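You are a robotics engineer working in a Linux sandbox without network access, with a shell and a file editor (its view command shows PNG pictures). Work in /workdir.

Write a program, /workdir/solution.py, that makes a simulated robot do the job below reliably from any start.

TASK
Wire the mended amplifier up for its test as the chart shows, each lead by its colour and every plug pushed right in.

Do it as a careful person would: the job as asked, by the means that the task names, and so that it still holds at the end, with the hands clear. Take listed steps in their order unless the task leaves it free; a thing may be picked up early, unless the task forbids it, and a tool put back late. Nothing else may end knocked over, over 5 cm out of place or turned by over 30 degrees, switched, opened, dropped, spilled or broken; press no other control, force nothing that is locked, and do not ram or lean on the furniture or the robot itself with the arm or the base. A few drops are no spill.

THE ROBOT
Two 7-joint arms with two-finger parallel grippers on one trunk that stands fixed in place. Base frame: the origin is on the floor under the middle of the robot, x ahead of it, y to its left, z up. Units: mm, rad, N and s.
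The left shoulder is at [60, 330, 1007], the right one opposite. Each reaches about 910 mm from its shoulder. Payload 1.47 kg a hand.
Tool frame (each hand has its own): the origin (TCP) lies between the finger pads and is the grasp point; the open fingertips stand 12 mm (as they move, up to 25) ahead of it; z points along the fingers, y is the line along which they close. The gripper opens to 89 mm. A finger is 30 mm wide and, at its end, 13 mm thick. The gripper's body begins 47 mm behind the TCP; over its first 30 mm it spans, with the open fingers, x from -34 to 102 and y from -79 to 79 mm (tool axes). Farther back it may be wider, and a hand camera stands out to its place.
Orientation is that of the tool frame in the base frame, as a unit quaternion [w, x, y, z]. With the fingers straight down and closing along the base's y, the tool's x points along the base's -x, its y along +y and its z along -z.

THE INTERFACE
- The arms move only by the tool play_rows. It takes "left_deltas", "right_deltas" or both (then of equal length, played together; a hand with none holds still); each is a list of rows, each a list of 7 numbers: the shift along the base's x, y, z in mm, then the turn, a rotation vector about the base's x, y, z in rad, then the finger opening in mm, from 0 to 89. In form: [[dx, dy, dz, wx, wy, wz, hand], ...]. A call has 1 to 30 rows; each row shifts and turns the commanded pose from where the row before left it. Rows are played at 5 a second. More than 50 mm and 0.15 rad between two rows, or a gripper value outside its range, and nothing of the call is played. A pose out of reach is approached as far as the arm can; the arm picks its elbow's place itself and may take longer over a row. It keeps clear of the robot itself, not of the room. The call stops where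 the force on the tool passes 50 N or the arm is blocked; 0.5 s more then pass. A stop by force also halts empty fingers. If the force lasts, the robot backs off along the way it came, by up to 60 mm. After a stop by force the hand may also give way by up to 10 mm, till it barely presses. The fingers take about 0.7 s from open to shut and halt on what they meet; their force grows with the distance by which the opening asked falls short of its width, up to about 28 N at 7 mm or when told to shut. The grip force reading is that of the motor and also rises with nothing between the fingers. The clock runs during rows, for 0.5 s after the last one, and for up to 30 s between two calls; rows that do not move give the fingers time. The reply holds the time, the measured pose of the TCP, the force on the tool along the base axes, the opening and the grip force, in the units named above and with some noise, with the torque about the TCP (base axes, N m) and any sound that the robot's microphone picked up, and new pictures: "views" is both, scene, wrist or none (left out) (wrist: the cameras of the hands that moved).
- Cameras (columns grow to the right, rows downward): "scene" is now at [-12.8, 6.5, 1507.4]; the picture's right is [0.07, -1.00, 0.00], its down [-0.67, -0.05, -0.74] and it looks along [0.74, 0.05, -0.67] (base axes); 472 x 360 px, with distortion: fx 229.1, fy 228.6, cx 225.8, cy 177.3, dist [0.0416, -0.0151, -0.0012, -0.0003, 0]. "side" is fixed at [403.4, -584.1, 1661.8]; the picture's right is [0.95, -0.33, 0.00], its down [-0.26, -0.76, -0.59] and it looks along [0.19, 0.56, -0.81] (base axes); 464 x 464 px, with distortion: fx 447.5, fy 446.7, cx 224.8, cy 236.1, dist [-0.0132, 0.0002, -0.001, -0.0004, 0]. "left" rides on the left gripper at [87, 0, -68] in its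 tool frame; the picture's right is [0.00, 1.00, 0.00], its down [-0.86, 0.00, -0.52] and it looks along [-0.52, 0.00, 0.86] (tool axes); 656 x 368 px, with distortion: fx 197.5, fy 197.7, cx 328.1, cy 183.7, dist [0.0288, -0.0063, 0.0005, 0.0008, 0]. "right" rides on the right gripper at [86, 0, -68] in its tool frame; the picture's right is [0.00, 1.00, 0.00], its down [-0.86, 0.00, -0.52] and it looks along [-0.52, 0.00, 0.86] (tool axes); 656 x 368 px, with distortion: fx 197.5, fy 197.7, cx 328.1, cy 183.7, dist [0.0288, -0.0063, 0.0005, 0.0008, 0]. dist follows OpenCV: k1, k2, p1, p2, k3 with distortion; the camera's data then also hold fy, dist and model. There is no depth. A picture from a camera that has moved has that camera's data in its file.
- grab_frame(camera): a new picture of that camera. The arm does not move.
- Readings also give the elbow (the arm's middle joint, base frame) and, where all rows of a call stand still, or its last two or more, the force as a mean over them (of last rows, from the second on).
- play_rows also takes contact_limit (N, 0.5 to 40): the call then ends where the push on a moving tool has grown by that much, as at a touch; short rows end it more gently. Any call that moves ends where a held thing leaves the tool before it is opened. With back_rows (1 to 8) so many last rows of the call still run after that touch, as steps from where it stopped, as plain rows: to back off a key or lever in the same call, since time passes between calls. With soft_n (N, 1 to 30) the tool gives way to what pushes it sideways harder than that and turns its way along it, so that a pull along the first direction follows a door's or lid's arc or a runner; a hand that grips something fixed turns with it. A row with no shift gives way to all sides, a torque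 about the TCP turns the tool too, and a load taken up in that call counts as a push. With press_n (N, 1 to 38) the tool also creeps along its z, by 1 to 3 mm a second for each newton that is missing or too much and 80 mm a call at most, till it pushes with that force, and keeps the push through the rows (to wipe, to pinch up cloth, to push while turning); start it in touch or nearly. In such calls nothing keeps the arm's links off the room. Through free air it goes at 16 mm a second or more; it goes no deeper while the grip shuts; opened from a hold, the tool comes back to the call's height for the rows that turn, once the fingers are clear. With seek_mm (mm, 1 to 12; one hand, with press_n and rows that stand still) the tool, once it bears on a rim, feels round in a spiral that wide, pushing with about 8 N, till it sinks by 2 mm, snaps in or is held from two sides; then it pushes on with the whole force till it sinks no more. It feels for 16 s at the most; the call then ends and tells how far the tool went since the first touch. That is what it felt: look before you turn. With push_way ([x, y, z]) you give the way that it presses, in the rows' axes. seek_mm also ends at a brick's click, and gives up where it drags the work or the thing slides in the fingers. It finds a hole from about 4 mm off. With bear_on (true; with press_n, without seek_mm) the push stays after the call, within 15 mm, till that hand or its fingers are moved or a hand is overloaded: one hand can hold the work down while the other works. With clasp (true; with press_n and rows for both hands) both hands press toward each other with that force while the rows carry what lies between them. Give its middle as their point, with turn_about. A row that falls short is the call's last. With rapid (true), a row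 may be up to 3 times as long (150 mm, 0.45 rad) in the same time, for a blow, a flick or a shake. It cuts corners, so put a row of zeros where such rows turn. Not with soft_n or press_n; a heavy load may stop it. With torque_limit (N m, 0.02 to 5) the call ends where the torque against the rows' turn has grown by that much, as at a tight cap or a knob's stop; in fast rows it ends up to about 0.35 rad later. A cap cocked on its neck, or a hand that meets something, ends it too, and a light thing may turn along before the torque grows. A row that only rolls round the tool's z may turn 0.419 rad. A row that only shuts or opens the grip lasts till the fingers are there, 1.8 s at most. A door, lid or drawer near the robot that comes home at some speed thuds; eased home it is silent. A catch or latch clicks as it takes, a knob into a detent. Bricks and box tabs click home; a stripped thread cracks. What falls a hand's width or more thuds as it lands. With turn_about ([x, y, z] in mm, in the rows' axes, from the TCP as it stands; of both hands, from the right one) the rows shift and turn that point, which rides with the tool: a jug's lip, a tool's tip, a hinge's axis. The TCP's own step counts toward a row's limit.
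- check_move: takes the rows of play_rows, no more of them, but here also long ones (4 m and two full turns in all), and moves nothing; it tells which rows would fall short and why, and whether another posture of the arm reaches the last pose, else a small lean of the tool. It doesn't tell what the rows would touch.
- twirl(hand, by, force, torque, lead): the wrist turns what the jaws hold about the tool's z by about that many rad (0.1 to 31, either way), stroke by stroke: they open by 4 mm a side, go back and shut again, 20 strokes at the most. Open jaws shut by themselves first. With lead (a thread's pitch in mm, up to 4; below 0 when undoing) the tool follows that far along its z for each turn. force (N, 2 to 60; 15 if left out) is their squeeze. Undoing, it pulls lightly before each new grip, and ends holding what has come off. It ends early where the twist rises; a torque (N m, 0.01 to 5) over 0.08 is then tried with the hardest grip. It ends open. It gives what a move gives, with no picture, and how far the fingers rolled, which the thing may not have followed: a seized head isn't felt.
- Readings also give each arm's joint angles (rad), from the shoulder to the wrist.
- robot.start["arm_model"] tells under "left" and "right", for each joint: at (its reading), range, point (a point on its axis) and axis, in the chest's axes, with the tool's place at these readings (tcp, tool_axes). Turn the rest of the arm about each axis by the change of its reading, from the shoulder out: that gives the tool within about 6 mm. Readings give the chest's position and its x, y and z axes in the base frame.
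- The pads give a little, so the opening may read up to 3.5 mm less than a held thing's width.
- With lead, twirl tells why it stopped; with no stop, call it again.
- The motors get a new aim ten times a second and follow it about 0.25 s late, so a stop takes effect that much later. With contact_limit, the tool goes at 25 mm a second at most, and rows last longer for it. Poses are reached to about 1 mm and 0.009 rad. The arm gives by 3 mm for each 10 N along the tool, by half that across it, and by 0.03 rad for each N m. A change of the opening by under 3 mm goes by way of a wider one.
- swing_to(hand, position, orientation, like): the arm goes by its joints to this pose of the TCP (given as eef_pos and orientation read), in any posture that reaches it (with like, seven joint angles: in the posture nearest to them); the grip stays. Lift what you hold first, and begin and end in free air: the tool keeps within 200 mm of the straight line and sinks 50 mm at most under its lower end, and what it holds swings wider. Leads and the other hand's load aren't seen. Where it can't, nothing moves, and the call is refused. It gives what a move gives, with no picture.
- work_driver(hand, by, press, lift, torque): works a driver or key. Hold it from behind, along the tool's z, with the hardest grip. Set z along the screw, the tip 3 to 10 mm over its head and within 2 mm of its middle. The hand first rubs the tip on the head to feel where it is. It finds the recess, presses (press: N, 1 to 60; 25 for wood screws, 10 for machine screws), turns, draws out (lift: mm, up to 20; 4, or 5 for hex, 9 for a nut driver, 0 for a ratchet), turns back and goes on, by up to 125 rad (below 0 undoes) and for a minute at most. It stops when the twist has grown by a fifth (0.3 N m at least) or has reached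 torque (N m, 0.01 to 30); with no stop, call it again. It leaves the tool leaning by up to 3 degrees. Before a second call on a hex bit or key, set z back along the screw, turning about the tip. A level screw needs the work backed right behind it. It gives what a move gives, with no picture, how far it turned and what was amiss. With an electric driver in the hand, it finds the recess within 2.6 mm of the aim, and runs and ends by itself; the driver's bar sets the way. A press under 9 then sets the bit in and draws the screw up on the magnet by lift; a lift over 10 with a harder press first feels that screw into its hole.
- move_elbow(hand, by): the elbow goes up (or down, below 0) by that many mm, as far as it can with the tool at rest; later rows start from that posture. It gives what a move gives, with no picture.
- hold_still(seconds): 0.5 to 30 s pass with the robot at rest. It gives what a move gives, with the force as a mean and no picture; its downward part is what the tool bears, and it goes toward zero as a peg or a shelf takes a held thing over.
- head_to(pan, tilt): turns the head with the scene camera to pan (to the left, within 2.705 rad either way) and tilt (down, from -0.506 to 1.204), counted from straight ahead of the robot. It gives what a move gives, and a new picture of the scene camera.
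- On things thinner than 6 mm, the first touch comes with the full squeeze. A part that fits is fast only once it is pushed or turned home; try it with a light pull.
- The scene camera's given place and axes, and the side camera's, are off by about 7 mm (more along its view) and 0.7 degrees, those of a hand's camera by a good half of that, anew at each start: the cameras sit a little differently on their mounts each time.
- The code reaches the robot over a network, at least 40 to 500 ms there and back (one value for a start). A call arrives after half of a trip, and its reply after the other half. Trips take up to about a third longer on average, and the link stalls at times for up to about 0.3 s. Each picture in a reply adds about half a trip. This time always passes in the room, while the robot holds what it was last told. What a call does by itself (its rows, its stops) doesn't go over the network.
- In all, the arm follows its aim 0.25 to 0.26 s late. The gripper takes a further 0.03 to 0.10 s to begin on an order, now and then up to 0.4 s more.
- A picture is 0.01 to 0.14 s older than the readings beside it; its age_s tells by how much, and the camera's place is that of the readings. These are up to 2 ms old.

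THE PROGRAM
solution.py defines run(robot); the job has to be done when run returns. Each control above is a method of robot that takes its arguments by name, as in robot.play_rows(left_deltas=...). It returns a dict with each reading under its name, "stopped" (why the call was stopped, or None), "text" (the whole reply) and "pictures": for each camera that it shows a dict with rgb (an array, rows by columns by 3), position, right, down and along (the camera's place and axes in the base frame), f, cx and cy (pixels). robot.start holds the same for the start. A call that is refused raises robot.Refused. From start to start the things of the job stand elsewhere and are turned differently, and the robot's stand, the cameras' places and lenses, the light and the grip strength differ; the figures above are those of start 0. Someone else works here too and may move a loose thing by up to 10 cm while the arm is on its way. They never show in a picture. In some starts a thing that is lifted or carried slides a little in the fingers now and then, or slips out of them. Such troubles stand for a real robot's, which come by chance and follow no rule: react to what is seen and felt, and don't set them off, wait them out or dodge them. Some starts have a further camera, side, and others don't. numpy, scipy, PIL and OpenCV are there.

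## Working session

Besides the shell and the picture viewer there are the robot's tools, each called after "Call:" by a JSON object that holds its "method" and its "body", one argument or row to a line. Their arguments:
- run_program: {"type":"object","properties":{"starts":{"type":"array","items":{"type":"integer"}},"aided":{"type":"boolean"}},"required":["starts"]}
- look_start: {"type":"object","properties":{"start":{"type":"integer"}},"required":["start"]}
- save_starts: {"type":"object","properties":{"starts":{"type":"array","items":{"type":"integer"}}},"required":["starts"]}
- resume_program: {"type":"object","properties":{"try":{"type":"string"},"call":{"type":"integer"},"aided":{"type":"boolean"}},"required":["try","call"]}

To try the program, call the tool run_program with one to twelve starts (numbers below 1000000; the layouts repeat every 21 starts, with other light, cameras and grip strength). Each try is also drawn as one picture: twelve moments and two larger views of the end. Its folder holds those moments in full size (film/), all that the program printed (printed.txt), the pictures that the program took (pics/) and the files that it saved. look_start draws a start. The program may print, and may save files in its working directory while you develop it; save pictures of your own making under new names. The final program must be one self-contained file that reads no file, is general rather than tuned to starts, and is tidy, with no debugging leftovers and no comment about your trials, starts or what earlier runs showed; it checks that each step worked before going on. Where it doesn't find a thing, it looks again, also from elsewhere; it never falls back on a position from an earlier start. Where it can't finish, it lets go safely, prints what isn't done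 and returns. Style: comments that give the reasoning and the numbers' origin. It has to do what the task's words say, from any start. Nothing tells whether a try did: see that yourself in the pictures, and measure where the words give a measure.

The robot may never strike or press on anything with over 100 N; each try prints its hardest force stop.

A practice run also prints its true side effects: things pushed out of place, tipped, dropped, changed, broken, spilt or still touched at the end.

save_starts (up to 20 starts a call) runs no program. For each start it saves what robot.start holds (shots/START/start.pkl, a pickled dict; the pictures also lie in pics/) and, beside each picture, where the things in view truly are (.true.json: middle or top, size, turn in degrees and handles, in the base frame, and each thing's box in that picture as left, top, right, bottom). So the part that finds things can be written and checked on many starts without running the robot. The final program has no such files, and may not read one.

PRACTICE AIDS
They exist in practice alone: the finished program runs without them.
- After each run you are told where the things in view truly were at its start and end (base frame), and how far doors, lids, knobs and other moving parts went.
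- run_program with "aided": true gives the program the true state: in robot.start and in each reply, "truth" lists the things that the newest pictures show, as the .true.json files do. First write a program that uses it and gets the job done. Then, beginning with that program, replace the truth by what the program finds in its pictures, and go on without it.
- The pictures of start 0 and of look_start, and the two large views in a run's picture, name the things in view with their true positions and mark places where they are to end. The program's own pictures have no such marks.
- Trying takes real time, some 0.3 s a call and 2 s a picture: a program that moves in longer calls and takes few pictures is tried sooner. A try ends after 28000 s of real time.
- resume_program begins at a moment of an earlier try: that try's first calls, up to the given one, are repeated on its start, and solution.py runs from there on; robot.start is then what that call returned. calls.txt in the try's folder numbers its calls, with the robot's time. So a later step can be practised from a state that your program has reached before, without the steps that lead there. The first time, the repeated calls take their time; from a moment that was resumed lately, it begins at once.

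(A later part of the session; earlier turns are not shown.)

```bash
cd /workdir; cat src/a_base.py src/b_bench.py
```

```text
"""Wire the amplifier up for its test as the chart shows."""
import functools
import itertools

import cv2
import numpy as np
from scipy.optimize import least_squares, linear_sum_assignment
from scipy.spatial.transform import Rotation

HANDS = ("left", "right")
SIDE = {"left": 1.0, "right": -1.0}
UP = np.array([0.0, 0.0, 1.0])


class Trouble(Exception):
    """A step did not work out; the caller may try it again in another way."""


# ---------------------------------------------------------------- geometry

def vec(*values):
    return np.array(values, float)


def norm(v):
    return float(np.linalg.norm(v))


def turn(rotvec):
    return Rotation.from_rotvec(rotvec).as_matrix()


def turn_of(matrix):
    return Rotation.from_matrix(matrix).as_rotvec()


def about_z(degrees):
    return turn(UP * np.radians(degrees))


def heading(degrees):
    return about_z(degrees)[:, 0]


def bearing(v):
    return float(np.degrees(np.arctan2(v[1], v[0])))


def wrap(degrees):
    return (degrees + 180.0) % 360.0 - 180.0


def tool_axes(yaw, lean):
    """The hand's axes. With no lean the fingers point down and the camera looks along
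    the heading `yaw`; a lean tips the fingers that way too, which lowers the camera."""
    return about_z(yaw) @ turn([0.0, -np.radians(lean), 0.0]) @ np.diag([-1.0, 1.0, -1.0])


def box_corners(low, high):
    return np.array(list(itertools.product(*zip(low, high))), float)


def peak(scores):
    """Row and column of the highest score, refined by a parabola; None at the border."""
    i, j = np.unravel_index(np.argmax(scores), scores.shape)
    if not (0 < i < scores.shape[0] - 1 and 0 < j < scores.shape[1] - 1):
        return None

    def vertex(a, b, c):
        return 0.5 * (a - c) / min(a - 2 * b + c, -1e-9)

    return i + vertex(*scores[i - 1:i + 2, j]), j + vertex(*scores[i, j - 1:j + 2])


# ---------------------------------------------------------------- cameras

class View:
    """One picture of a hand camera, with the error of its mount taken out."""

    def __init__(self, picture, hand, pose, opening):
        self.hand, self.pose, self.opening = hand, pose, opening
        self.rgb = np.asarray(picture["rgb"], np.uint8)
        self.told_position = np.array(picture["position"], float)
        self.told_axes = np.array([picture[k] for k in ("right", "down", "along")], float).T
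        self.focal = vec(picture["f"], picture.get("fy", picture["f"]))
        self.middle = vec(picture["cx"], picture["cy"])
        self.lens = np.array(picture.get("dist", np.zeros(5)), float)
        self.mount(np.zeros(6))

    def mount(self, error):
        """Apply a mount error: shift (mm) and turn (mrad) in the camera's own axes."""
        self.position = self.told_position + self.told_axes @ error[:3]
        self.axes = self.told_axes @ turn(error[3:] * 1e-3)
        return self

    def pixels(self, points):
        """Where points show. What lies behind or far beside the camera lands off the picture."""
        p = (np.asarray(points, float) - self.position) @ self.axes
        depth = np.maximum(p[..., 2], np.hypot(p[..., 0], p[..., 1]) / 2.4 + 1e-6)
        x, y = p[..., 0] / depth, p[..., 1] / depth
        k1, k2, p1, p2, k3 = self.lens
        rr = x * x + y * y
        gain = 1 + rr * (k1 + rr * (k2 + rr * k3))
        u = x * gain + 2 * p1 * x * y + p2 * (rr + 2 * x * x)
        v = y * gain + 2 * p2 * x * y + p1 * (rr + 2 * y * y)
        return np.stack([u, v], -1) * self.focal + self.middle

    def rays(self, pixels):
        matrix = np.diag([*self.focal, 1.0])
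        matrix[:2, 2] = self.middle
        flat = cv2.undistortPointsIter(np.asarray(pixels, float).reshape(-1, 1, 2), matrix, self.lens,
                                       None, None, (cv2.TERM_CRITERIA_COUNT, 20, 0)).reshape(-1, 2)
        return np.c_[flat, np.ones(len(flat))] @ self.axes.T

    def at_height(self, pixels, z):
        rays = self.rays(pixels)
        return self.position + rays * ((z - self.position[2]) / rays[:, 2])[:, None]

    def mm_per_pixel(self, point):
        return float((point - self.position) @ self.axes[:, 2] / self.focal[0])

    def outline(self, points, mask=None):
        """Paint the convex outline of points into a mask of the picture's size."""
        mask = np.zeros(self.rgb.shape[:2], np.uint8) if mask is None else mask
        cv2.fillConvexPoly(mask, cv2.convexHull(np.round(self.pixels(points)).astype(np.int32)), 1)
        return mask

    def own_hand(self):
        """Mask of what the hand hides from its own camera."""
        position, axes = self.pose
        mask = np.zeros(self.rgb.shape[:2], np.uint8)
        for low, high in gripper_boxes(self.opening)[:-1]:
            self.outline(position + box_corners(low, high) @ axes.T, mask)
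        return cv2.dilate(mask, np.ones((5, 5), np.uint8))

    def sample(self, points, image=None):
        """The picture (or a map made from it) at the places where a grid of points shows."""
        uv = self.pixels(points).astype(np.float32)
        return cv2.remap(self.rgb if image is None else image, uv[..., 0], uv[..., 1], cv2.INTER_LINEAR)


def level_grid(middle, half_x, half_y, step, yaw=0.0):
    """Points of a level rectangle; rows run along the heading `yaw`, columns across it."""
    along, across = np.meshgrid(np.arange(-round(half_x / step), round(half_x / step) + 1) * step,
                                np.arange(-round(half_y / step), round(half_y / step) + 1) * step,
                                indexing="ij")
    return middle + along[..., None] * heading(yaw) + across[..., None] * heading(yaw + 90)


def gripper_boxes(opening):
    """The hand as boxes in its own frame: fingers, their links, the body and last the camera.
    The fingers ride on 55 mm links, so their tips go from 12 mm (open) to 25 mm ahead."""
    gap = opening / 2
    tip = -30 + np.sqrt(55.0 ** 2 - (gap - 9) ** 2)
    boxes = []
    for s in (-1, 1):
        boxes.append(((-15, s * gap, tip - 42), (15, s * (gap + 13), tip)))
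        boxes.append(((-17, s * min(gap + 2, 12), -50), (17, s * (gap + 36), tip - 38)))
    return boxes + [((-24, -72, -100), (24, 72, -47)), ((-34, -52, -150), (34, 52, -62)),
                    ((66, -19, -100), (102, 19, -60))]


# ---------------------------------------------------------------- the instruments

# Measured in close pictures, in mm from the bench top under the middle of the amplifier's
# front row: back, left, up. Each instrument: its left side, its right side, its height.
CASES = {"generator": (263, 177, 48), "supply": (164, 76, 56), "amplifier": (64, -64, 42),
         "meter": (-75, -145, 38), "speaker": (-155, -255, 54)}
CASE_FRONT, CASE_BACK = -25, 105
SHADES = {"generator": 0.5, "supply": 0.9, "amplifier": 0.18, "meter": 0.7, "speaker": 0.5}  # In green light.
# Each socket: its instrument, how far back and left it is, and whether its ring is red.
SOCKETS = {
    "generator OUT": ("generator", 0, 235, True), "generator COM": ("generator", 0, 205, False),
    "supply +12 V": ("supply", 0, 135, True), "supply 0 V": ("supply", 0, 105, False),
    "amplifier V+": ("amplifier", 45, 45, True), "amplifier GND": ("amplifier", 45, 15, False),
    "amplifier SPK+": ("amplifier", 45, -45, True), "amplifier IN": ("amplifier", 0, 45, True),
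    "amplifier COM": ("amplifier", 0, 15, False), "amplifier SPK-": ("amplifier", 0, -45, False),
    "meter A": ("meter", 0, -95, True), "meter COM": ("meter", 0, -125, False),
    "speaker -": ("speaker", 0, -190, False), "speaker +": ("speaker", 0, -220, True)}
LAYOUT = {name: vec(back, left, CASES[case][2]) for name, (case, back, left, _) in SOCKETS.items()}


def find_socket(view, name, guess, reach):
    """The pixel of a socket that lies within `reach` mm of `guess`, or None.

    In green light every socket looks alike: a dark disc with pale rings 2.3 to 3.3 mm and
    7 to 8 mm from its middle. The rings give the truest middle; the disc against its case
    serves where a soft lens has blurred them away."""
    u, v = view.pixels(guess)
    ray = guess - view.position
    height, width = view.rgb.shape[:2]
    if not (10 < u < width - 10 and 10 < v < height - 10) or -ray[2] < 0.45 * norm(ray):
        return None
    step, half = 0.25, 10.0
    radius = np.linalg.norm(level_grid(np.zeros(3), half, half, step), axis=-1)
    zones = np.digitize(radius, [2.3, 3.3, 7.0, 8.1])
    patch = view.sample(level_grid(guess, reach + half, reach + half, step), view.rgb[..., 1].astype(np.float32))
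    for shades, blur, rim, least in (([0, 1, 0, 1, 0], 0.7, 7.9, 0.7),
                                     ([0.05, 0.5, 0.12, 0.6, SHADES[SOCKETS[name][0]]], 1.3, 8.8, 0.85)):
        drawing = cv2.GaussianBlur(np.float32(shades)[zones], (0, 0), blur * norm(ray) / view.focal[0] / step)
        scores = cv2.matchTemplate(patch, drawing, cv2.TM_CCOEFF_NORMED, mask=np.float32(radius < rim))
        scores = np.nan_to_num(scores, posinf=0.0, neginf=0.0)
        at = peak(scores)
        if at is not None and scores.max() > least:
            return view.pixels(guess + vec(at[0] * step - reach, at[1] * step - reach, 0))
    return None


class Bench:
    """Where the instruments stand, and how each hand camera really sits on its mount."""

    def __init__(self):
        self.origin, self.yaw = None, 0.0
        self.mounts = {hand: np.zeros(6) for hand in HANDS}
        self.offsets = {name: np.zeros(3) for name in SOCKETS}
        self.sightings = []

    @property
    def top(self):
        return self.origin[2]

    def place(self, local):
        return self.origin + np.asarray(local, float) @ about_z(self.yaw).T

    def local(self, points):
        return (np.asarray(points, float) - self.origin) @ about_z(self.yaw)

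    def socket(self, name):
        return self.place(LAYOUT[name]) + self.offsets[name]

    def recognise(self, view):
        """Find the row by its seven red sockets. Any two red spots, taken for two of them,
        fix its place, turn and height; the guess that explains the most spots wins."""
        rgb = view.rgb.astype(np.float32) + 8
        red = (rgb[..., 0] > 1.9 * np.maximum(rgb[..., 1], rgb[..., 2])).astype(np.uint8)
        _, _, stats, spots = cv2.connectedComponentsWithStats(red)
        spots = spots[(stats[:, 4] >= 10) & (stats[:, 2:4].max(1) < 30)]
        if len(spots) < 5:
            return False
        rays = view.rays(spots)
        slopes = rays[:, :2] / -np.minimum(rays[:, 2:], -1e-3)
        reds = np.array([LAYOUT[name] for name in SOCKETS if SOCKETS[name][3]])
        best = (0.0, None, None)
        for a, b in itertools.combinations(reds, 2):
            for i, j in itertools.permutations(range(len(spots)), 2):
                drop = 300.0
                for _ in range(3):
                    span = slopes[i] * (drop - a[2]) - slopes[j] * (drop - b[2])
                    drop = a[2] + (drop - a[2]) * norm((a - b)[:2]) / max(norm(span), 1e-6)
                yaw = wrap(bearing(span) - bearing(a - b))
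                if abs(yaw) > 45 or not 120 < drop < 600:
                    continue
                origin = view.position + vec(*slopes[i] * (drop - a[2]), a[2] - drop) - about_z(yaw) @ a
                shown = view.pixels(origin + reds @ about_z(yaw).T)
                misses = np.linalg.norm(shown[:, None] - spots, axis=-1).min(1)
                score = np.exp(-(misses / 4) ** 2).sum()
                if score > best[0]:
                    best = (score, origin, yaw)
        if best[0] < 4.2:
            return False
        _, self.origin, self.yaw = best
        return True

    def sight(self, view, reach, names=SOCKETS):
        """Note the sockets that a picture shows; their number is returned."""
        view.mount(self.mounts[view.hand])
        found = {name: find_socket(view, name, self.socket(name), reach) for name in names}
        found = {name: pixel for name, pixel in found.items() if pixel is not None}
        if found:
            self.sightings.append((view, found))
        return len(found)

    def adjust(self):
        """Fit the row's place and both mounts to all sightings. Seen with the hand turned
        different ways, a mount's error shifts the sockets differently and so gives itself
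        away. Weights: a sighting is good to 0.15 px; a mount is off by some 4 mm and 7 mrad."""
        names = list(SOCKETS)
        spread = np.r_[np.tile([4, 4, 4, 7, 7, 7], 2), np.full(3 * len(names), 1.0)]

        def adopt(x):
            self.origin, self.yaw = x[:3].copy(), x[3]
            self.mounts = dict(zip(HANDS, x[4:16].reshape(2, 6).copy()))
            self.offsets = dict(zip(names, x[16:].reshape(-1, 3).copy()))

        def misses(x):
            adopt(x)
            axes = about_z(self.yaw)
            places = {name: self.origin + axes @ LAYOUT[name] + self.offsets[name] for name in names}
            errors = [(view.mount(self.mounts[view.hand]).pixels([places[name] for name in found])
                       - list(found.values())).ravel() / 0.15 for view, found in self.sightings]
            return np.concatenate(errors + [x[4:] / spread])

        first = np.r_[self.origin, self.yaw, *self.mounts.values(), *self.offsets.values()]
        fit = least_squares(misses, first, loss="soft_l1", f_scale=2.0, xtol=1e-5, ftol=1e-5)
        return 0.15 * float(np.median(np.abs(misses(fit.x)[:-len(spread)])))
```

```bash
cd /workdir; cat src/c_leads.py src/c_chart.py src/e_job.py src/dbg.py; cat e7.py e8.py res.py b.sh n.sh 2>/dev/null; ls . src
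```

```text
# ---------------------------------------------------------------- the leads

MAT = ((-165, -575), (190, 593))  # Corners of the mat as far back as the chart, in bench axes.
# Hue of each lead against the mat, in degrees. White and black go by brightness instead.
HUES = {"red": 5, "yellow": 55, "green": 132, "blue": -144, "purple": -72}
COLOURS = (*HUES, "white", "black")
# A plug, measured in close pictures: its radius along its axis, counted forward from the
# shoulder where the pin comes out. From behind: cable, cone and body.
PLUG_RADIUS, PIN_LENGTH = 5.5, 15.0
PLUG_PROFILE = ((-54, -39, -38, -27.5, -27, 0), (1.8, 1.8, 2.2, 4.2, PLUG_RADIUS, PLUG_RADIUS))
ALONG, ASIDE = np.meshgrid(np.arange(-50, 12.1), np.arange(-9, 9.1), indexing="ij")


@functools.lru_cache(maxsize=None)
def plug_outline(slant, blur):
    """A plug as it shows on a sheet through its axis, to a camera `slant` degrees off that axis.
    Each ring of the plug shows as an ellipse; together they make its outline."""
    rings = np.arange(-54, 0.1, 0.5)
    gaps = np.hypot((ALONG[..., None] - rings) * np.tan(np.radians(min(slant, 76))), ASIDE[..., None])
    return np.clip(0.5 - (gaps - np.interp(rings, *PLUG_PROFILE)).min(-1) / blur, 0, 1)


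def tint_strength(ratio, colour):
    """How strongly each pixel has this colour, from its log ratio to a grey ground.
    A lead of that colour gives 0.4 to 1.4."""
    r, g, b = np.moveaxis(ratio, -1, 0)
    tint = (2 * r - g - b) / np.sqrt(6) + 1j * (g - b) / np.sqrt(2)
    if colour in HUES:
        tint = tint * np.exp(-1j * np.radians(HUES[colour]))
        strength = tint.real - 3 * np.maximum(np.abs(tint.imag) - 0.15 * tint.real - 0.02, 0)
    else:
        level = (r + g + b) / 3
        strength = np.minimum(level if colour == "white" else -level - 0.3, 0.6)
        strength -= 5 * np.maximum(np.abs(tint) - 0.2, 0)
    return np.maximum(strength, 0).astype(np.float32)


class Look:
    """A picture of the bench, sorted into the leads' colours."""

    def __init__(self, view, bench):
        self.view, self.bench = view.mount(bench.mounts[view.hand]), bench
        self.hidden = view.own_hand()
        for left, right, height in CASES.values():
            view.outline(bench.place(box_corners((CASE_FRONT, right, 0), (CASE_BACK, left, height))), self.hidden)
        self.ratio = self.against_mat()
        self.open, self.strengths = (1 - self.hidden).astype(np.float32), {}

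    def against_mat(self):
        """The log ratio of each pixel to the bare mat around it, which is free of the light's
        colour and of soft shadows. The mat's colour is found by leaving out what differs."""
        (front, right), (back, left) = MAT
        corners = np.array([(front, right, 0), (back, right, 0), (back, left, 0), (front, left, 0)])
        rim = np.linspace(corners, np.roll(corners, -1, 0), 40, axis=1).reshape(-1, 3)
        sight = np.zeros_like(self.hidden)
        cv2.fillPoly(sight, [np.round(self.view.pixels(self.bench.place(rim))).astype(np.int32)], 1)
        sight = sight > self.hidden
        log = np.log(self.view.rgb.astype(np.float32) + 10)
        if sight.sum() < 100:
            return np.zeros_like(log)
        tint = log - log.mean(-1, keepdims=True)
        grey = sight & (np.linalg.norm(tint - np.median(tint[sight], 0), axis=-1) < 0.1)
        bare, usual = grey, np.median(log[sight], 0)
        for spread, tolerance in ((16, 0.4), (10, 0.2), (7, 0.2)):
            weight = bare.astype(np.float32)
            mat = cv2.GaussianBlur(log * weight[..., None], (0, 0), spread) + 1e-3 * usual
            mat /= cv2.GaussianBlur(weight, (0, 0), spread)[..., None] + 1e-3
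            bare = grey & (np.linalg.norm(log - mat, axis=-1) < tolerance)
        return log - mat

    def strength(self, colour):
        """Two maps of the picture: how strong the colour is, and what is not hidden."""
        if colour not in self.strengths:
            # Closing fills the gleam that runs down a plug's back.
            closed = cv2.morphologyEx(tint_strength(self.ratio, colour), cv2.MORPH_CLOSE,
                                      cv2.getStructuringElement(cv2.MORPH_ELLIPSE, (5, 5)))
            self.strengths[colour] = np.dstack([closed * self.open, self.open])
        return self.strengths[colour]

    def misfit(self, plug):
        """Seen less expected outline of a plug, and how much of the plug is in sight."""
        ray = plug.middle - self.view.position
        across = np.cross(plug.axis, ray)
        slant = np.degrees(np.arctan2(norm(across), abs(plug.axis @ ray)))
        expected = plug_outline(4 * round(slant / 4), 1 + round(2 * self.view.mm_per_pixel(plug.middle)) / 2)
        sheet = plug.shoulder + ALONG[..., None] * plug.axis + ASIDE[..., None] * across / norm(across)
        seen, sight = np.moveaxis(self.view.sample(sheet, self.strength(plug.colour)), -1, 0)
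        in_sight = (sight * expected).sum() / expected.sum()
        sight = sight * ((ALONG < 0) | (np.abs(ASIDE) > 3))  # The bare pin may look any colour.
        level = max((seen * expected ** 4).sum() / max((sight * expected ** 4).sum(), 1), 0.35)
        misses = (np.clip(seen / level * 2 - 0.5, 0, 1) - expected) * sight / np.sqrt((expected ** 2).sum())
        return misses.ravel(), in_sight

    def score(self, plug):
        """1 for a perfect match. Plugs give over 0.85; cables and the bench's edge under 0.75."""
        misses, in_sight = self.misfit(plug)
        return in_sight - misses @ misses / max(in_sight, 0.1)

    def plugs(self, colour, least):
        """The plugs of a colour that lie on the bench, the surest first."""
        (front, right), (back, left) = MAT
        grid = level_grid(self.bench.place(((front + back) / 2, (left + right) / 2, PLUG_RADIUS)),
                          (back - front) / 2 + 15, (left - right) / 2 + 15, 1.0, self.bench.yaw)
        flat = np.minimum(self.view.sample(grid, self.strength(colour))[..., 0], 1.0)
        # A plug's body fills a small square, unlike a cable, and leaves a large one mostly bare.
        body = cv2.morphologyEx(flat, cv2.MORPH_OPEN, np.ones((6, 6), np.uint8))
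        body = cv2.GaussianBlur(body, (0, 0), 3) - 2 * cv2.blur(body, (61, 61))
        body[np.linalg.norm(grid - self.view.position, axis=-1) > 420] = 0
        found = []
        for _ in range(8):
            i, j = np.unravel_index(np.argmax(body), body.shape)
            if body[i, j] < 0.15:
                break
            cv2.circle(body, (int(j), int(i)), 16, 0, -1)
            # Body and cone look much alike from either end, so both ways round are fitted.
            line = max(range(0, 360, 20), key=lambda yaw: self.score(Plug(colour, grid[i, j], yaw)))
            for yaw in (line, line + 180):
                guesses = [Plug(colour, grid[i, j] + ahead * heading(yaw), yaw + turned)
                           for ahead in range(-6, 13, 3) for turned in (-10, 0, 10)]
                found.append(max(guesses, key=self.score).fitted([self]))
        return distinct(plug for plug in found if plug.score > least)


class Plug:
    """A loose plug. Its pin points along the heading `yaw` and `dip` degrees down."""

    def __init__(self, colour, middle, yaw, dip=0.0):
        self.colour, self.middle, self.yaw, self.dip, self.score = colour, middle, yaw, dip, 0.0
        self.axis = heading(yaw) * np.cos(np.radians(dip)) - UP * np.sin(np.radians(dip))
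        self.shoulder = middle + 15 * self.axis

    def lowest(self):
        """The height of its lowest point: the pin's tip or either end of the body."""
        return min(self.shoulder[2] + along * self.axis[2] - radius * np.cos(np.radians(self.dip))
                   for along, radius in ((PIN_LENGTH, 2.0), (0.0, PLUG_RADIUS), (-27.0, PLUG_RADIUS)))

    def fitted(self, looks):
        """The plug near this one that fits the pictures best. Height and dip need two."""
        # The unknowns are counted from 100, which makes the trial steps 0.5 mm and 2 degrees.
        def moved(x):
            dx, dy, turned, dz, dipped = np.r_[x - 100, 0, 0][:5]
            return Plug(self.colour, self.middle + vec(dx, dy, dz), self.yaw + 4 * turned, self.dip + 4 * dipped)

        plug = moved(least_squares(lambda x: np.concatenate([look.misfit(moved(x))[0] for look in looks]),
                                   np.full(3 if len(looks) == 1 else 5, 100.0),
                                   diff_step=0.005, max_nfev=12 * len(looks), xtol=1e-3 / len(looks) ** 2).x)
        plug.score = float(np.mean([look.score(plug) for look in looks]))
        return plug


def distinct(plugs):
    kept = []
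    for plug in sorted(plugs, key=lambda p: -p.score):
        if all(norm(plug.middle - other.middle) > 18 for other in kept):
            kept.append(plug)
    return kept


# ---------------------------------------------------------------- the chart

# The board, measured in close pictures: half its width and how far it leans back. It draws
# the instruments from above, 0.771 times as wide, with the front sockets 114 mm up its face
# and the rear ones 171 mm.
BOARD_HALF, BOARD_LEAN = 210.7, np.radians(29.5)
DRAWN = {name: vec(0.771 * left - 2.6, 171.2 if back else 114.1) for name, (_, back, left, _) in SOCKETS.items()}


def on_board(bench, stands, spots):
    """Spots (left, up) of a board whose foot stands at (back, left, yaw) in bench axes."""
    back, left, yaw = np.moveaxis(np.asarray(stands)[..., None, :], -1, 0)
    depth, cos, sin = spots[..., 1] * np.sin(BOARD_LEAN), np.cos(np.radians(yaw)), np.sin(np.radians(yaw))
    return bench.place(np.stack(np.broadcast_arrays(
        back + cos * depth - sin * spots[..., 0], left + sin * depth + cos * spots[..., 0],
        5 + spots[..., 1] * np.cos(BOARD_LEAN)), -1))


def find_board(view, bench):
    """Where the board stands, or None. Its foot and sides are brighter inside than outside."""
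    light = np.log(view.mount(bench.mounts[view.hand]).rgb[..., 1] + np.float32(10))
    steps = np.linspace(0, 1, 9)[:, None]
    rim = np.concatenate([(BOARD_HALF, 20) + steps * (0, 150), (-BOARD_HALF, 20) + steps * (0, 150),
                          (-180, 0) + steps * (360, 0)])
    inward = np.repeat([(-1, 0), (1, 0), (0, 1)], len(steps), axis=0)
    stand = vec(210, 0, 0)
    for reach, step, margin in (((80, 250, 24), (8, 8, 4), 9), ((12, 12, 4), (1, 1, 0.5), 2.5)):
        stands = stand + np.array(list(itertools.product(*[np.arange(-r, r + 0.1, s) for r, s in zip(reach, step)])))
        inner, outer = (view.sample(on_board(bench, stands, rim + side * margin * inward), light) for side in (1, -1))
        edges = np.where(outer > 0, np.minimum(inner - outer, 0.8), 0).reshape(len(stands), 3, -1).mean(-1)
        best = np.argmax(edges.sum(-1))
        stand = stands[best]
    return stand if edges[best].min() > 0.15 else None


def chart_votes(view, bench, stand):
    """For each socket and colour, how surely such a line leaves that socket on the chart.
    Lines leave upward or sideways, or go down behind the socket's name."""
    stubs = ((0, 1, 8, 20), (1, 0, 8, 15), (-1, 0, 8, 15), (0, -1, 27, 39))
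    face = np.stack(np.meshgrid(np.arange(-200.0, 200, 8), np.arange(80.0, 200, 8)), -1)
    log = np.log(view.rgb + np.float32(10))
    ratio = log - np.median(view.sample(on_board(bench, stand, face), log), (0, 1))
    votes = np.zeros((len(SOCKETS), len(COLOURS)))
    for j, colour in enumerate(COLOURS):
        strength = tint_strength(ratio, colour)
        for (i, name), (x, y, near, far) in itertools.product(enumerate(SOCKETS), stubs):
            stub = DRAWN[name] + np.linspace(near, far, 7)[:, None, None] * (x, y)
            line = view.sample(on_board(bench, stand, stub + np.arange(-3.0, 4)[:, None] * (y, x)), strength)
            votes[i, j] = max(votes[i, j], np.percentile(line.max(1), 25))
    # A white line hardly shows on white paper, so white goes to the sockets with no other line.
    votes[:, COLOURS.index("white")] = 0.15
    return votes


def chart_from(votes):
    """The two sockets of each colour, or None unless every socket clearly has its own."""
    rows, columns = linear_sum_assignment(np.repeat(votes, 2, axis=1), maximize=True)
    if (votes.argmax(1)[rows] != columns // 2).any():
        return None
    names = np.array(list(SOCKETS))
    return {colour: names[columns // 2 == j].tolist() for j, colour in enumerate(COLOURS)}


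# ---------------------------------------------------------------- looking round

CAMERA = vec(87, 0, -68)  # In the hand's frame.
TRAVEL = 180.0  # Above the bench: clear of the cases (56 mm), their plugs and most loops of cable.


class Lookout:
    """Moves the two arms about, one at a time, and keeps what their cameras saw."""

    def __init__(self, robot):
        self.bench, self.arms = Bench(), {hand: Arm(robot, hand) for hand in HANDS}
        self.busy, self.last_seen = set(HANDS), {}
        self.grid = self.litter = self.chart = None

    def park(self, arm):
        """Raise the empty hand and take it to its own side, clear of the bench and the other arm."""
        place = vec(350, 460 * SIDE[arm.hand], 1060)
        if arm.position[2] < 1000:
            arm.go((vec(*arm.position[:2], 1000), None, None))
        if not arm.swing(place):
            print("      swing refused")
            arm.go((place, arm.easy_yaw(place), 0))
            arm.swing(place)
        self.busy.discard(arm.hand)

    def use(self, hand):
        for other in self.busy - {hand}:
            self.park(self.arms[other])
        self.busy.add(hand)
        return self.arms[hand]

    def travel(self, arm, place, yaw, lean):
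        """Take the empty hand to a pose: up, across and down."""
        z = max(self.bench.top + TRAVEL, place[2])
        stops = [(vec(*arm.position[:2], z), None, None)] * bool(arm.position[2] < self.bench.top + TRAVEL - 5)
        stops += [(vec(*place[:2], z), yaw, lean)] + [(place, None, None)] * bool(z > place[2])
        if not arm.go(*stops, rest=2):
            raise Trouble("the arm did not get to its place")

    def note(self, look):
        """Keep a map of where each colour lies on the bench."""
        sight = look.view.sample(self.grid, look.open) > 0.99
        sight &= np.linalg.norm(self.grid - look.view.position, axis=-1) < 400
        for colour in COLOURS:
            self.litter[colour][sight] = look.view.sample(self.grid, look.strength(colour))[sight, 0] > 0.35
        return look

    def look_at(self, place, hand=None):
        """Look down on a place from 275 mm, which shows some 300 mm to either side."""
        arm = self.use(hand or ("left" if place[1] > 0 else "right"))
        yaw, arm.grip = self.bench.yaw + 180, 89.0
        self.travel(arm, vec(*place[:2], self.bench.top + 275) - tool_axes(yaw, -20) @ CAMERA, yaw, -20)
        return self.note(Look(arm.picture(), self.bench))

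    def find_bench(self, arm):
        """Look for the instruments, first from straight ahead, then from other places."""
        side = SIDE[arm.hand]
        for x, y, z in ((580, 100, 940), (560, 0, 1020), (500, 200, 1060), (640, 100, 1060), (480, -50, 1100)):
            arm.go((vec(x, y * side, z), 0, 0), rest=2)
            view = arm.picture()
            if (self.bench.origin is not None or self.bench.recognise(view)) and self.bench.sight(view, 14) >= 4:
                return view
            if not self.bench.sightings:
                self.bench.origin = None
        raise Trouble("the instruments were not found")

    def survey(self):
        """Measure the sockets and both cameras, read the chart and see where the leads lie."""
        bench, overhead, frontal = self.bench, [], []
        for hand in HANDS:
            arm, side = self.use(hand), SIDE[hand]
            overhead.append(self.find_bench(arm))
            bench.adjust()
            for local, lean, views in (((-20, 390 * side, 190), -20, overhead), ((-70, 110 * side, 140), -25, overhead),
                                       ((-110, 60 * side, 140), -75, frontal)):
                arm.go((bench.place(local), bench.yaw + 180, lean), rest=2)
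                views.append(arm.picture())
                bench.sight(views[-1], 14)
                error = bench.adjust()
        print("bench", bench.origin, round(bench.yaw, 2), "error", round(error, 2))
        self.read_chart(frontal)
        self.grid = level_grid(bench.place((10, 10, 2)), 176, 584, 2.0, bench.yaw)
        self.litter = {colour: np.zeros(self.grid.shape[:2], bool) for colour in COLOURS}
        looks = [self.note(Look(view, bench)) for view in overhead]
        for colour in COLOURS:
            plugs = distinct(plug for look in looks for plug in look.plugs(colour, 0.8))
            print("  ", colour, plugs[:3])
            self.last_seen[colour] = plugs[0].middle if plugs else bench.place((-90, 0, 0))

    def read_chart(self, views):
        """Read the chart from the pictures at hand; if in doubt, from closer with either hand."""
        closer = [("right", -40), ("left", 40), ("right", 40), ("left", -40)]
        while True:
            stands = [(view, find_board(view, self.bench)) for view in views]
            votes = [chart_votes(view, self.bench, stand) for view, stand in stands if stand is not None]
            self.chart = chart_from(np.mean(votes, 0)) if votes else None
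            print("chart", [stand for _, stand in stands], self.chart == KNOWN)
            if self.chart:
                return
            if not closer:
                raise Trouble("the chart could not be read")
            hand, left = closer.pop(0)
            arm = self.use(hand)
            self.travel(arm, self.bench.place((20, left, TRAVEL)), self.bench.yaw + 180, -80)
            views = [arm.picture()]

    def clutter(self, middle, yaw, half_x, half_y, but):
        """The area (mm^2) that other leads cover within a rectangle on the bench."""
        local = (self.grid - middle) @ about_z(yaw)
        inside = (np.abs(local[..., 0]) < half_x) & (np.abs(local[..., 1]) < half_y)
        return 4.0 * sum(self.litter[colour][inside].sum() for colour in COLOURS if colour != but)

import pickle, time, os, builtins
np.set_printoptions(precision=1,suppress=True,linewidth=200)
KNOWN={'red': ['supply +12 V', 'amplifier V+'], 'yellow': ['generator OUT', 'amplifier IN'], 'green': ['generator COM', 'amplifier COM'], 'blue': ['amplifier SPK+', 'meter A'], 'purple': ['amplifier SPK-', 'speaker -'], 'white': ['meter COM', 'speaker +'], 'black': ['supply 0 V', 'amplifier GND']}
Plug.__repr__=lambda p:f"({p.middle[0]:.0f},{p.middle[1]:.0f},{p.middle[2]:.1f} y{wrap(p.yaw):.0f} d{p.dip:.0f} s{p.score:.2f})"
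SPY=[]
class Spy:
    def __init__(s,robot,verbose=True,log='calls.log'):
        s.f=open(log,'w'); SPY.append(s)
        s.r=robot; s.start=robot.start; s.Refused=robot.Refused; s.log=[('start',{},robot.start)]; s.n=0; s.verbose=verbose; s.t0=time.time()
    def __getattr__(s,name):
        f=getattr(s.r,name)
        def g(**k):
            t=time.time(); o=f(**k); s.n+=1
            s.log.append((name,k,o))
            if s.verbose:
                extra=[l[:150].replace('the force on the tool changed by as much as was asked; the commanded pose now lies on the row','contact') for l in o['text'].split('\n') if not l.startswith(('left_','right_','time_s','chest','head pan','left joints','right joints','taken'))]
                opts={a:b for a,b in k.items() if not a.endswith('_deltas')}
                hs=[h for h in HANDS if h+'_deltas' in k or k.get('hand')==h]
                line=f"#{s.n} {name[:5]} {' '.join(f'{a[:4]}={b}' for a,b in opts.items()) if name!='swing_to' else ''}"
                if 'time_s' in o and name not in ('check_move','grab_frame'):
                    line+=f" t={o['time_s']}"
                    for h in hs: line+=f" {h[0]} n={len(k.get(h+'_deltas',[]))} p={np.array(o[h+'_eef_pos'])} F={np.array(o[h+'_force'])} w={o[h+'_grip_width']} q={np.array(o[h+'_joint angles'])}"
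                print(' '.join(line.split()), *( ['>>',extra] if extra else []),file=s.f,flush=True)
                heard=[l for l in extra if 'heard' in l and l!='heard: snap']
                if heard: print('      ',heard)
            return o
        return g
    def save(s):
        pickle.dump(s.log,open('log.pkl','wb')); print('real time',round(time.time()-s.t0))

_out=open('notes.txt','w')
def print(*a,**k):
    if 'file' in k: return builtins.print(*a,**k)
    builtins.print(f'#{SPY[0].n if SPY else 0}',*a,file=_out,flush=True)
def run(robot):
    robot=Spy(robot); job=Job(robot)
    try:
        job.survey()
        b=dict(job.bench.__dict__); b['sightings']=[]; pickle.dump(b,open('bench.pkl','wb'))
        for c in job.order():
            job.wire(c)
            job.look_at(job.bench.place((10,0,0)))
        print('MISSING',[n for n in SOCKETS if n not in job.filled])
    except Exception:
        import traceback; print('CRASH',traceback.format_exc())
    finally:
        robot.save()
def run(robot):
    import base64
    robot=Spy(robot); job=Job(robot); bench=job.bench
    bench.__dict__.update(pickle.loads(base64.b64decode("gASVZAUAAAAAAAB9lCiMBm9yaWdpbpSMFm51bXB5Ll9jb3JlLm11bHRpYXJyYXmUjAxfcmVjb25zdHJ1Y3SUk5SMBW51bXB5lIwHbmRhcnJheZSTlEsAhZRDAWKUh5RSlChLAUsDhZRoBYwFZHR5cGWUk5SMAmY4lImIh5RSlChLA4wBPJROTk5K/////0r/////SwB0lGKJQxh3YK6MKOyEQEb3xwNJRCJAa3Hvlg0wh0CUdJRijAN5YXeUaAKMBnNjYWxhcpSTlGgRQwj+nYNTt2+Tv5SGlFKUjAZtb3VudHOUfZQojARsZWZ0lGgEaAdLAIWUaAmHlFKUKEsBSwaFlGgRiUMwHrEUb2ntD0A+AksR0xETQB0YhEoDPOG/U19hfa/g9b9niBZ41DXtP6PK5E5lkghAlHSUYowFcmlnaHSUaARoB0sAhZRoCYeUUpQoSwFLBoWUaBGJQzBsVH5E0gQDQFAPewhdnwNAvXURScosF8BFuPA9zyAHwF4oSS1+KQdAjdd2x9bC+7+UdJRidYwHb2Zmc2V0c5R9lCiMDWdlbmVyYXRvciBPVVSUaARoB0sAhZRoCYeUUpQoSwFLA4WUaBGJQxgm3NWMkeGrvyoNILgL19I/QHMvVsZZ3z+UdJRijA1nZW5lcmF0b3IgQ09NlGgEaAdLAIWUaAmHlFKUKEsBSwOFlGgRiUMY3RfHXINgsr/udTptwrjRPxqOmwSwC9o/lHSUYowMc3VwcGx5ICsxMiBWlGgEaAdLAIWUaAmHlFKUKEsBSwOFlGgRiUMYimCgOP1hoL+KBS5VYyjSP+7sEB2D37c/lHSUYowKc3VwcGx5IDAgVpRoBGgHSwCFlGgJh5RSlChLAUsDhZRoEYlDGOTogkYv9au/TYjl+dCYxj9t1Mmvquy1P5R0lGKMDGFtcGxpZmllciBWK5RoBGgHSwCFlGgJh5RSlChLAUsDhZRoEYlDGJ8Hk0sh/Lc/9VAByc+uk7+BU3suf6O5v5R0lGKMDWFtcGxpZmllciBHTkSUaARoB0sAhZRoCYeUUpQoSwFLA4WUaBGJQxiYpJdiXdW2P6gQjCz4VcO/bfQd+LlewL+UdJRijA5hbXBsaWZpZXIgU1BLK5RoBGgHSwCFlGgJh5RSlChLAUsDhZRoEYlDGExPIANoroe/WvWbV9niyr/9VxZnmpiDv5R0lGKMDGFtcGxpZmllciBJTpRoBGgHSwCFlGgJh5RSl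ChLAUsDhZRoEYlDGNOevwJbBJo/epWWncKBhL/6KrKam/+xv5R0lGKMDWFtcGxpZmllciBDT02UaARoB0sAhZRoCYeUUpQoSwFLA4WUaBGJQxiUDBRk/qShP/ItgmopAqo/Zf7ks28twz+UdJRijA5hbXBsaWZpZXIgU1BLLZRoBGgHSwCFlGgJh5RSlChLAUsDhZRoEYlDGDIgSd7WFZE/V4fmG4OxsL8YPt9qtfO1v5R0lGKMB21ldGVyIEGUaARoB0sAhZRoCYeUUpQoSwFLA4WUaBGJQxgXxdWnALurP3ngeYgSHL2/ISQxW+ybzr+UdJRijAltZXRlciBDT02UaARoB0sAhZRoCYeUUpQoSwFLA4WUaBGJQxiqnk7xpGDsvtYp+qOxFri/pe/uS7Xrsb+UdJRijAlzcGVha2VyIC2UaARoB0sAhZRoCYeUUpQoSwFLA4WUaBGJQxjxBPpWO4Sav2/QTmH4gsa/x909EKzOz7+UdJRijAlzcGVha2VyICuUaARoB0sAhZRoCYeUUpQoSwFLA4WUaBGJQxjmsxxKxDCwv8Xe/E6Hgs6/3Wr4e4x/0L+UdJRidYwJc2lnaHRpbmdzlF2UdS4="))); pickle.dump(bench.__dict__,open('bench.pkl','wb'))
    job.chart=KNOWN
    job.grid = level_grid(bench.place((10, 10, 2)), 176, 584, 2.0, bench.yaw); job.litter = {c: np.zeros(job.grid.shape[:2], bool) for c in COLOURS}
    job.last_seen={c:bench.place((-90,0,0)) for c in COLOURS}
    for f in "red,blue,black,yellow".split(','):
        for c in KNOWN:
            for n in KNOWN[c]:
                if f in (c,n): job.filled[n]=c
    job.busy={h for h in HANDS if job.arms[h].position[2]<1050}
    try:
        globals()['TRIES']=3; job.wire('purple'); job.look_at(bench.place((10,0,0)))
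    except Exception:
        import traceback; print('CRASH',traceback.format_exc())
    finally:
        robot.save()
# res.py run "filled colours/sockets" "code": builds a driver that goes on from a recorded moment
import sys,pickle,base64,subprocess
run,filled,code=sys.argv[1:4]
b=base64.b64encode(open(f'runs/{run}/bench.pkl','rb').read()).decode()
open('e8.py','w').write(f'''def run(robot):
    import base64
    robot=Spy(robot); job=Job(robot); bench=job.bench
    bench.__dict__.update(pickle.loads(base64.b64decode("{b}"))); pickle.dump(bench.__dict__,open('bench.pkl','wb'))
    job.chart=KNOWN
    job.grid = level_grid(bench.place((10, 10, 2)), 176, 584, 2.0, bench.yaw); job.litter = {{c: np.zeros(job.grid.shape[:2], bool) for c in COLOURS}}
    job.last_seen={{c:bench.place((-90,0,0)) for c in COLOURS}}
    for f in "{filled}".split(','):
        for c in KNOWN:
            for n in KNOWN[c]:
                if f in (c,n): job.filled[n]=c
    job.busy={{h for h in HANDS if job.arms[h].position[2]<1050}}
    try:
        {code}
    except Exception:
        import traceback; print('CRASH',traceback.format_exc())
    finally:
        robot.save()
''')
subprocess.run(['bash','b.sh','e8.py'])
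cd /workdir; ./mk.sh src/a_base.py src/b_bench.py src/c_leads.py src/c_chart.py src/d_arm.py src/e_job.py src/f_wire.py src/dbg.py ${1:-e7.py}; python3 -m py_compile solution.py; date
# condensed notes: only the unusual lines
for r in "$@"; do echo "== $r"; grep -E "TROUBLE|CRASH|MISSING|real time|seek|snap False|unplug|put down|carry:|heard|refused|Error|flip [0-9]+ lean -?[0-9]" runs/$r/notes.txt | sed 's/ \+/ /g' | cut -c1-130; done
.:
__pycache__
b.sh
dev.py
e1.py
e2.py
e3.py
e4.py
e5.py
e6.py
e7.py
e8.py
geo.py
kin.py
last.py
mk.sh
n.sh
off.py
pics
pics.py
res.py
runs
shots
show.py
solution.py
src
start0
survey6.pkl
t1.py
t10.py
t11.py
t12.py
t13.py
t14.py
t15.py
t2.py
t3.py
t4.py
t5.py
t6.py
t7.py
t8.py
t9.py
tr.py
v
zoom.py

src:
a_base.py
b_bench.py
c_chart.py
c_leads.py
d_arm.py
dbg.py
e_job.py
f_wire.py
```

Call:
{"method": "resume_program", "body": {
  "try": "010_start0",
  "call": 365,
  "aided": true
}}

```text
start 0: the program ran to its end; ended at 935 s after 62 calls; force stops 0; side effects: rig purple lead a on the floor; rig purple lead b on the floor; picture: runs/011_start0/film.png
truly, at the start (base frame, mm): red test lead middle [598.0, -33.0, 745.0]; red plug middle [608.0, 77.0, 748.0], turned -172.0 degrees; red plug middle [557.0, 70.0, 748.0], turned -172.0 degrees; black test lead middle [790.0, -398.0, 745.0]; black plug middle [681.0, -382.0, 748.0], turned -85.0 degrees; black plug middle [685.0, -434.0, 748.0], turned -85.0 degrees; yellow test lead middle [552.0, -221.0, 745.0]; yellow plug middle [599.0, -121.0, 748.0], turned 168.0 degrees; yellow plug middle [548.0, -110.0, 748.0], turned 168.0 degrees; green test lead middle [759.0, 319.0, 745.0]; green plug middle [659.0, 366.0, 748.0], turned -102.0 degrees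; green plug middle [648.0, 315.0, 748.0], turned -102.0 degrees; blue test lead middle [602.0, 289.0, 745.0]; blue plug middle [539.0, 201.0, 748.0], turned -26.0 degrees; blue plug middle [586.0, 178.0, 748.0], turned -26.0 degrees; white test lead middle [646.0, 458.0, 745.0]
truly, at the end (base frame, mm): red test lead middle [747.0, 109.0, 835.0]; red plug middle [670.0, 145.0, 804.0], turned -116.0 degrees; red plug middle [715.0, 55.0, 790.0], turned -89.0 degrees; black test lead middle [709.0, 63.0, 827.0]; black plug middle [670.0, 115.0, 804.0], turned 94.0 degrees; black plug middle [715.0, 25.0, 790.0], turned -90.0 degrees; yellow test lead middle [677.0, 142.0, 829.0]; yellow plug middle [670.0, 245.0, 796.0], turned 90.0 degrees; yellow plug middle [670.0, 55.0, 790.0], turned -90.0 degrees; green test lead middle [759.0, 319.0, 745.0]; green plug middle [659.0, 366.0, 748.0], turned -102.0 degrees; green plug middle [648.0, 315.0, 748.0], turned -102.0 degrees; blue test lead middle [661.0, -47.0, 799.0]; blue plug middle [715.0, -35.0, 790.0], turned -90.0 degrees; blue plug middle [666.0, -106.0, 786.0], turned 121.0 degrees; white test lead middle [646.0, 458.0, 745.0]
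```

```bash
cd /workdir; cat runs/011_start0/notes.txt | cut -c1-200; cat runs/011_start0/calls.log | cut -c1-150 | head -64
```

```text
#2 purple look [-90.   0.] []
#4 purple look [-90.   0.] []
#6 purple look [-90. 200.] []
#10 purple look [ -90. -200.] []
#14 purple look [ -0. 420.] []
#18 purple look [   0. -420.] []
#18 TROUBLE no plug of the lead can be taken
#22 purple look [-90.   0.] []
#24 purple look [-90.   0.] []
#26 purple look [-90. 200.] []
#30 purple look [ -90. -200.] []
#34 purple look [ -0. 420.] []
#38 purple look [   0. -420.] []
#38 TROUBLE no plug of the lead can be taken
#42 purple look [-90.   0.] []
#44 purple look [-90.   0.] []
#46 purple look [-90. 200.] []
#50 purple look [ -90. -200.] []
#54 purple look [ -0. 420.] []
#58 purple look [   0. -420.] []
#58 TROUBLE no plug of the lead can be taken
#62 real time 108
#1 play_ t=837.5 l n=15 p=[520.4 12.4 926.6] F=[-0.4 -0.7 0.1] w=88.5 q=[ 0.3 0.2 0.4 2. -0.4 0.7 1. ]
#2 grab_ came=left
#3 play_ t=839.5 l n=3 p=[520.3 12.4 926.3] F=[ 0.2 -0.2 0.3] w=88.5 q=[ 0.3 0.2 0.4 2. -0.4 0.7 1. ]
#4 grab_ came=left
#5 play_ t=842.4 l n=8 p=[520.9 209.3 923.9] F=[-0.1 0.2 -0.3] w=88.5 q=[ 0.1 -0.1 0.2 2.4 -0.1 0.5 0.4]
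#6 grab_ came=left
#7 play_ t=844.1 l n=2 p=[ 519.5 211.2 1000.4] F=[-0.1 -0.7 -0.6] w=88.5 q=[ 0.1 -0.2 0.2 2.3 -0.1 0.7 0.3]
#8 swing t=846.5 l n=0 p=[ 351.1 459.4 1059.5] F=[ 0.2 1.1 -0.5] w=88.5 q=[-0. -0.6 -0.3 2.3 -0.2 1.4 0.2]
#9 play_ t=849.3 r n=11 p=[ 520.9 -190.6 922.8] F=[ 0.1 -0.5 0.1] w=88.8 q=[ 0.2 -0.1 0.1 2.4 -0.2 0.5 0.5]
#10 grab_ came=right
#11 play_ t=851.1 r n=2 p=[ 523.2 -192.6 998.6] F=[-0.1 0.8 -0.3] w=88.8 q=[ 0.2 -0.2 0.1 2.3 -0.1 0.7 0.4]
#12 swing t=853.4 r n=0 p=[ 350.3 -459.1 1060.2] F=[-0.3 -0.3 0. ] w=88.8 q=[-0. -0.6 -0.3 2.3 -0.1 1.4 0.2]
#13 play_ t=856.8 l n=10 p=[609.6 429.3 923.4] F=[ 0.5 -1. -0.4] w=88.5 q=[ 0.1 0.1 -0.3 2.1 0.2 0.6 -0.3]
#14 grab_ came=left
#15 play_ t=858.6 l n=2 p=[609.1 429.6 999.4] F=[ 0.4 -1. -0.6] w=88.5 q=[ 0.1 0. -0.3 2. 0.1 0.8 -0.3]
#16 swing t=860.3 l n=0 p=[ 350. 460.6 1060.9] F=[-0.3 -0.4 -0.1] w=88.5 q=[-0. -0.6 -0.3 2.3 -0.2 1.4 0.2]
#17 play_ t=863.7 r n=10 p=[ 610.7 -411.2 923.2] F=[ 0.1 -0.2 0.1] w=88.8 q=[ 0.1 0.1 -0.3 2.1 0.2 0.5 -0.3]
#18 grab_ came=right
#19 play_ t=865.6 r n=2 p=[ 610.1 -411.7 998.7] F=[0.6 0.9 0. ] w=88.8 q=[ 0.1 0. -0.3 2. 0.1 0.7 -0.2]
#20 swing t=867.2 r n=0 p=[ 349.5 -460.3 1060. ] F=[-0.6 -0.4 0.4] w=88.8 q=[-0. -0.6 -0.3 2.3 -0.2 1.4 0.2]
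#21 play_ t=870.8 l n=15 p=[521.8 8.2 922.5] F=[0. 0.2 0.5] w=88.5 q=[ 0.3 0.2 0.4 2. -0.5 0.7 1. ]
#22 grab_ came=left
#23 play_ t=872.8 l n=3 p=[521.8 8. 922.6] F=[ 0.5 1.5 -0.8] w=88.5 q=[ 0.3 0.2 0.4 2. -0.5 0.7 1. ]
#24 grab_ came=left
#25 play_ t=875.6 l n=8 p=[521.8 208.2 920.9] F=[-0.2 0. 0.1] w=88.5 q=[ 0.1 -0.1 0.2 2.4 -0.2 0.5 0.4]
#26 grab_ came=left
#27 play_ t=877.5 l n=2 p=[521.6 208. 999. ] F=[ 1. 0.3 -0.8] w=88.5 q=[ 0.1 -0.2 0.2 2.3 -0.1 0.7 0.3]
#28 swing t=879.2 l n=0 p=[ 350.3 460.4 1060.9] F=[-0.2 -0.1 -0.4] w=88.5 q=[-0. -0.6 -0.3 2.3 -0.2 1.4 0.2]
#29 play_ t=882.0 r n=11 p=[ 521.1 -189.6 924.1] F=[ 0.2 0.2 -0.4] w=88.8 q=[ 0.2 -0.1 0.1 2.4 -0.2 0.5 0.5]
#30 grab_ came=right
#31 play_ t=883.7 r n=2 p=[ 521.3 -191.9 999.3] F=[ 0.8 -0.5 0.1] w=88.8 q=[ 0.2 -0.2 0.1 2.3 -0.1 0.7 0.4]
#32 swing t=885.4 r n=0 p=[ 349.6 -459.9 1060.4] F=[-0.3 -0.6 1.2] w=88.8 q=[-0. -0.6 -0.3 2.3 -0.2 1.4 0.2]
#33 play_ t=888.1 l n=10 p=[609.8 428.9 922.6] F=[-0.4 -0.1 -1.3] w=88.5 q=[ 0.1 0.1 -0.3 2.1 0.2 0.5 -0.3]
#34 grab_ came=left
#35 play_ t=889.7 l n=2 p=[610.6 429. 997.6] F=[-0.3 -0.7 0.2] w=88.5 q=[ 0.1 0.1 -0.3 2. 0.1 0.7 -0.3]
#36 swing t=891.5 l n=0 p=[ 349.5 460.3 1060.5] F=[-0.3 -0.3 -0.2] w=88.5 q=[-0. -0.6 -0.3 2.3 -0.2 1.4 0.2]
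#37 play_ t=894.1 r n=10 p=[ 611.9 -411.1 922.8] F=[-0.5 -0.6 0.2] w=88.8 q=[ 0.1 0.1 -0.3 2.1 0.2 0.5 -0.3]
#38 grab_ came=right
#39 play_ t=896.0 r n=2 p=[ 612.1 -412.6 1000.1] F=[ 0.6 0.6 -0.8] w=88.8 q=[ 0.1 0. -0.3 2. 0.1 0.8 -0.2]
#40 swing t=897.7 r n=0 p=[ 349.9 -460.5 1060.7] F=[ 0.3 -0.5 0.5] w=88.8 q=[-0. -0.6 -0.3 2.3 -0.2 1.4 0.2]
#41 play_ t=901.3 l n=15 p=[522.2 9. 924.4] F=[ 0. -0.6 -0.2] w=88.5 q=[ 0.3 0.2 0.4 2. -0.5 0.7 1. ]
#42 grab_ came=left
#43 play_ t=903.3 l n=3 p=[522.3 9.3 924.6] F=[ 0.7 -0.1 -1.4] w=88.5 q=[ 0.3 0.2 0.4 2. -0.5 0.7 1. ]
#44 grab_ came=left
#45 play_ t=906.2 l n=8 p=[522.4 207.5 925.5] F=[-0.5 0.3 0.6] w=88.5 q=[ 0.1 -0.1 0.2 2.4 -0.2 0.5 0.4]
#46 grab_ came=left
#47 play_ t=908.0 l n=2 p=[522.8 206.2 999.1] F=[-0.7 -0.6 -1.1] w=88.5 q=[ 0.1 -0.2 0.2 2.3 -0.1 0.7 0.4]
#48 swing t=909.5 l n=0 p=[ 350. 460.4 1060.6] F=[ 0.9 0.5 -0.1] w=88.5 q=[-0. -0.6 -0.3 2.3 -0.2 1.4 0.2]
#49 play_ t=912.4 r n=11 p=[ 520. -189.6 920.7] F=[ 0.6 -0.9 1.2] w=88.8 q=[ 0.2 -0.1 0.1 2.4 -0.2 0.5 0.5]
#50 grab_ came=right
#51 play_ t=914.2 r n=2 p=[ 519.8 -190.9 999.8] F=[ 0.1 -1.4 0.2] w=88.8 q=[ 0.2 -0.2 0.1 2.3 -0.1 0.7 0.4]
#52 swing t=916.5 r n=0 p=[ 351.1 -459.7 1059.7] F=[-0.1 0.2 -0.8] w=88.8 q=[-0. -0.6 -0.3 2.3 -0.2 1.4 0.2]
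#53 play_ t=919.1 l n=10 p=[608.7 427.7 921.9] F=[ 0.1 -0.1 0.1] w=88.5 q=[ 0.1 0.1 -0.3 2.1 0.2 0.5 -0.3]
#54 grab_ came=left
#55 play_ t=920.8 l n=2 p=[608.6 429.4 998.3] F=[ 0.6 0.2 -0.4] w=88.5 q=[ 0.1 0. -0.3 2. 0.1 0.7 -0.3]
#56 swing t=923.2 l n=0 p=[ 351.2 459.3 1060.5] F=[ 0.2 0.9 -0.6] w=88.5 q=[-0. -0.6 -0.3 2.3 -0.2 1.4 0.2]
#57 play_ t=926.6 r n=10 p=[ 610. -410.5 924. ] F=[ 0.1 0.6 -0.4] w=88.8 q=[ 0.1 0.1 -0.3 2.1 0.2 0.5 -0.3]
#58 grab_ came=right
#59 play_ t=928.3 r n=2 p=[ 607.6 -411.4 999.9] F=[ 0.1 0. -0.4] w=88.8 q=[ 0.1 0. -0.3 2. 0.1 0.7 -0.2]
#60 swing t=930.6 r n=0 p=[ 350.6 -459.1 1060.4] F=[ 0. -0.3 -0.3] w=88.8 q=[-0. -0.6 -0.3 2.3 -0.2 1.4 0.2]
#61 play_ t=935.2 l n=16 p=[619.4 10. 922.7] F=[ 0.1 -0.2 -0.1] w=88.5 q=[ 0.4 0.4 0.2 1.7 -0.4 0.8 0.8]
#62 grab_ came=left
```

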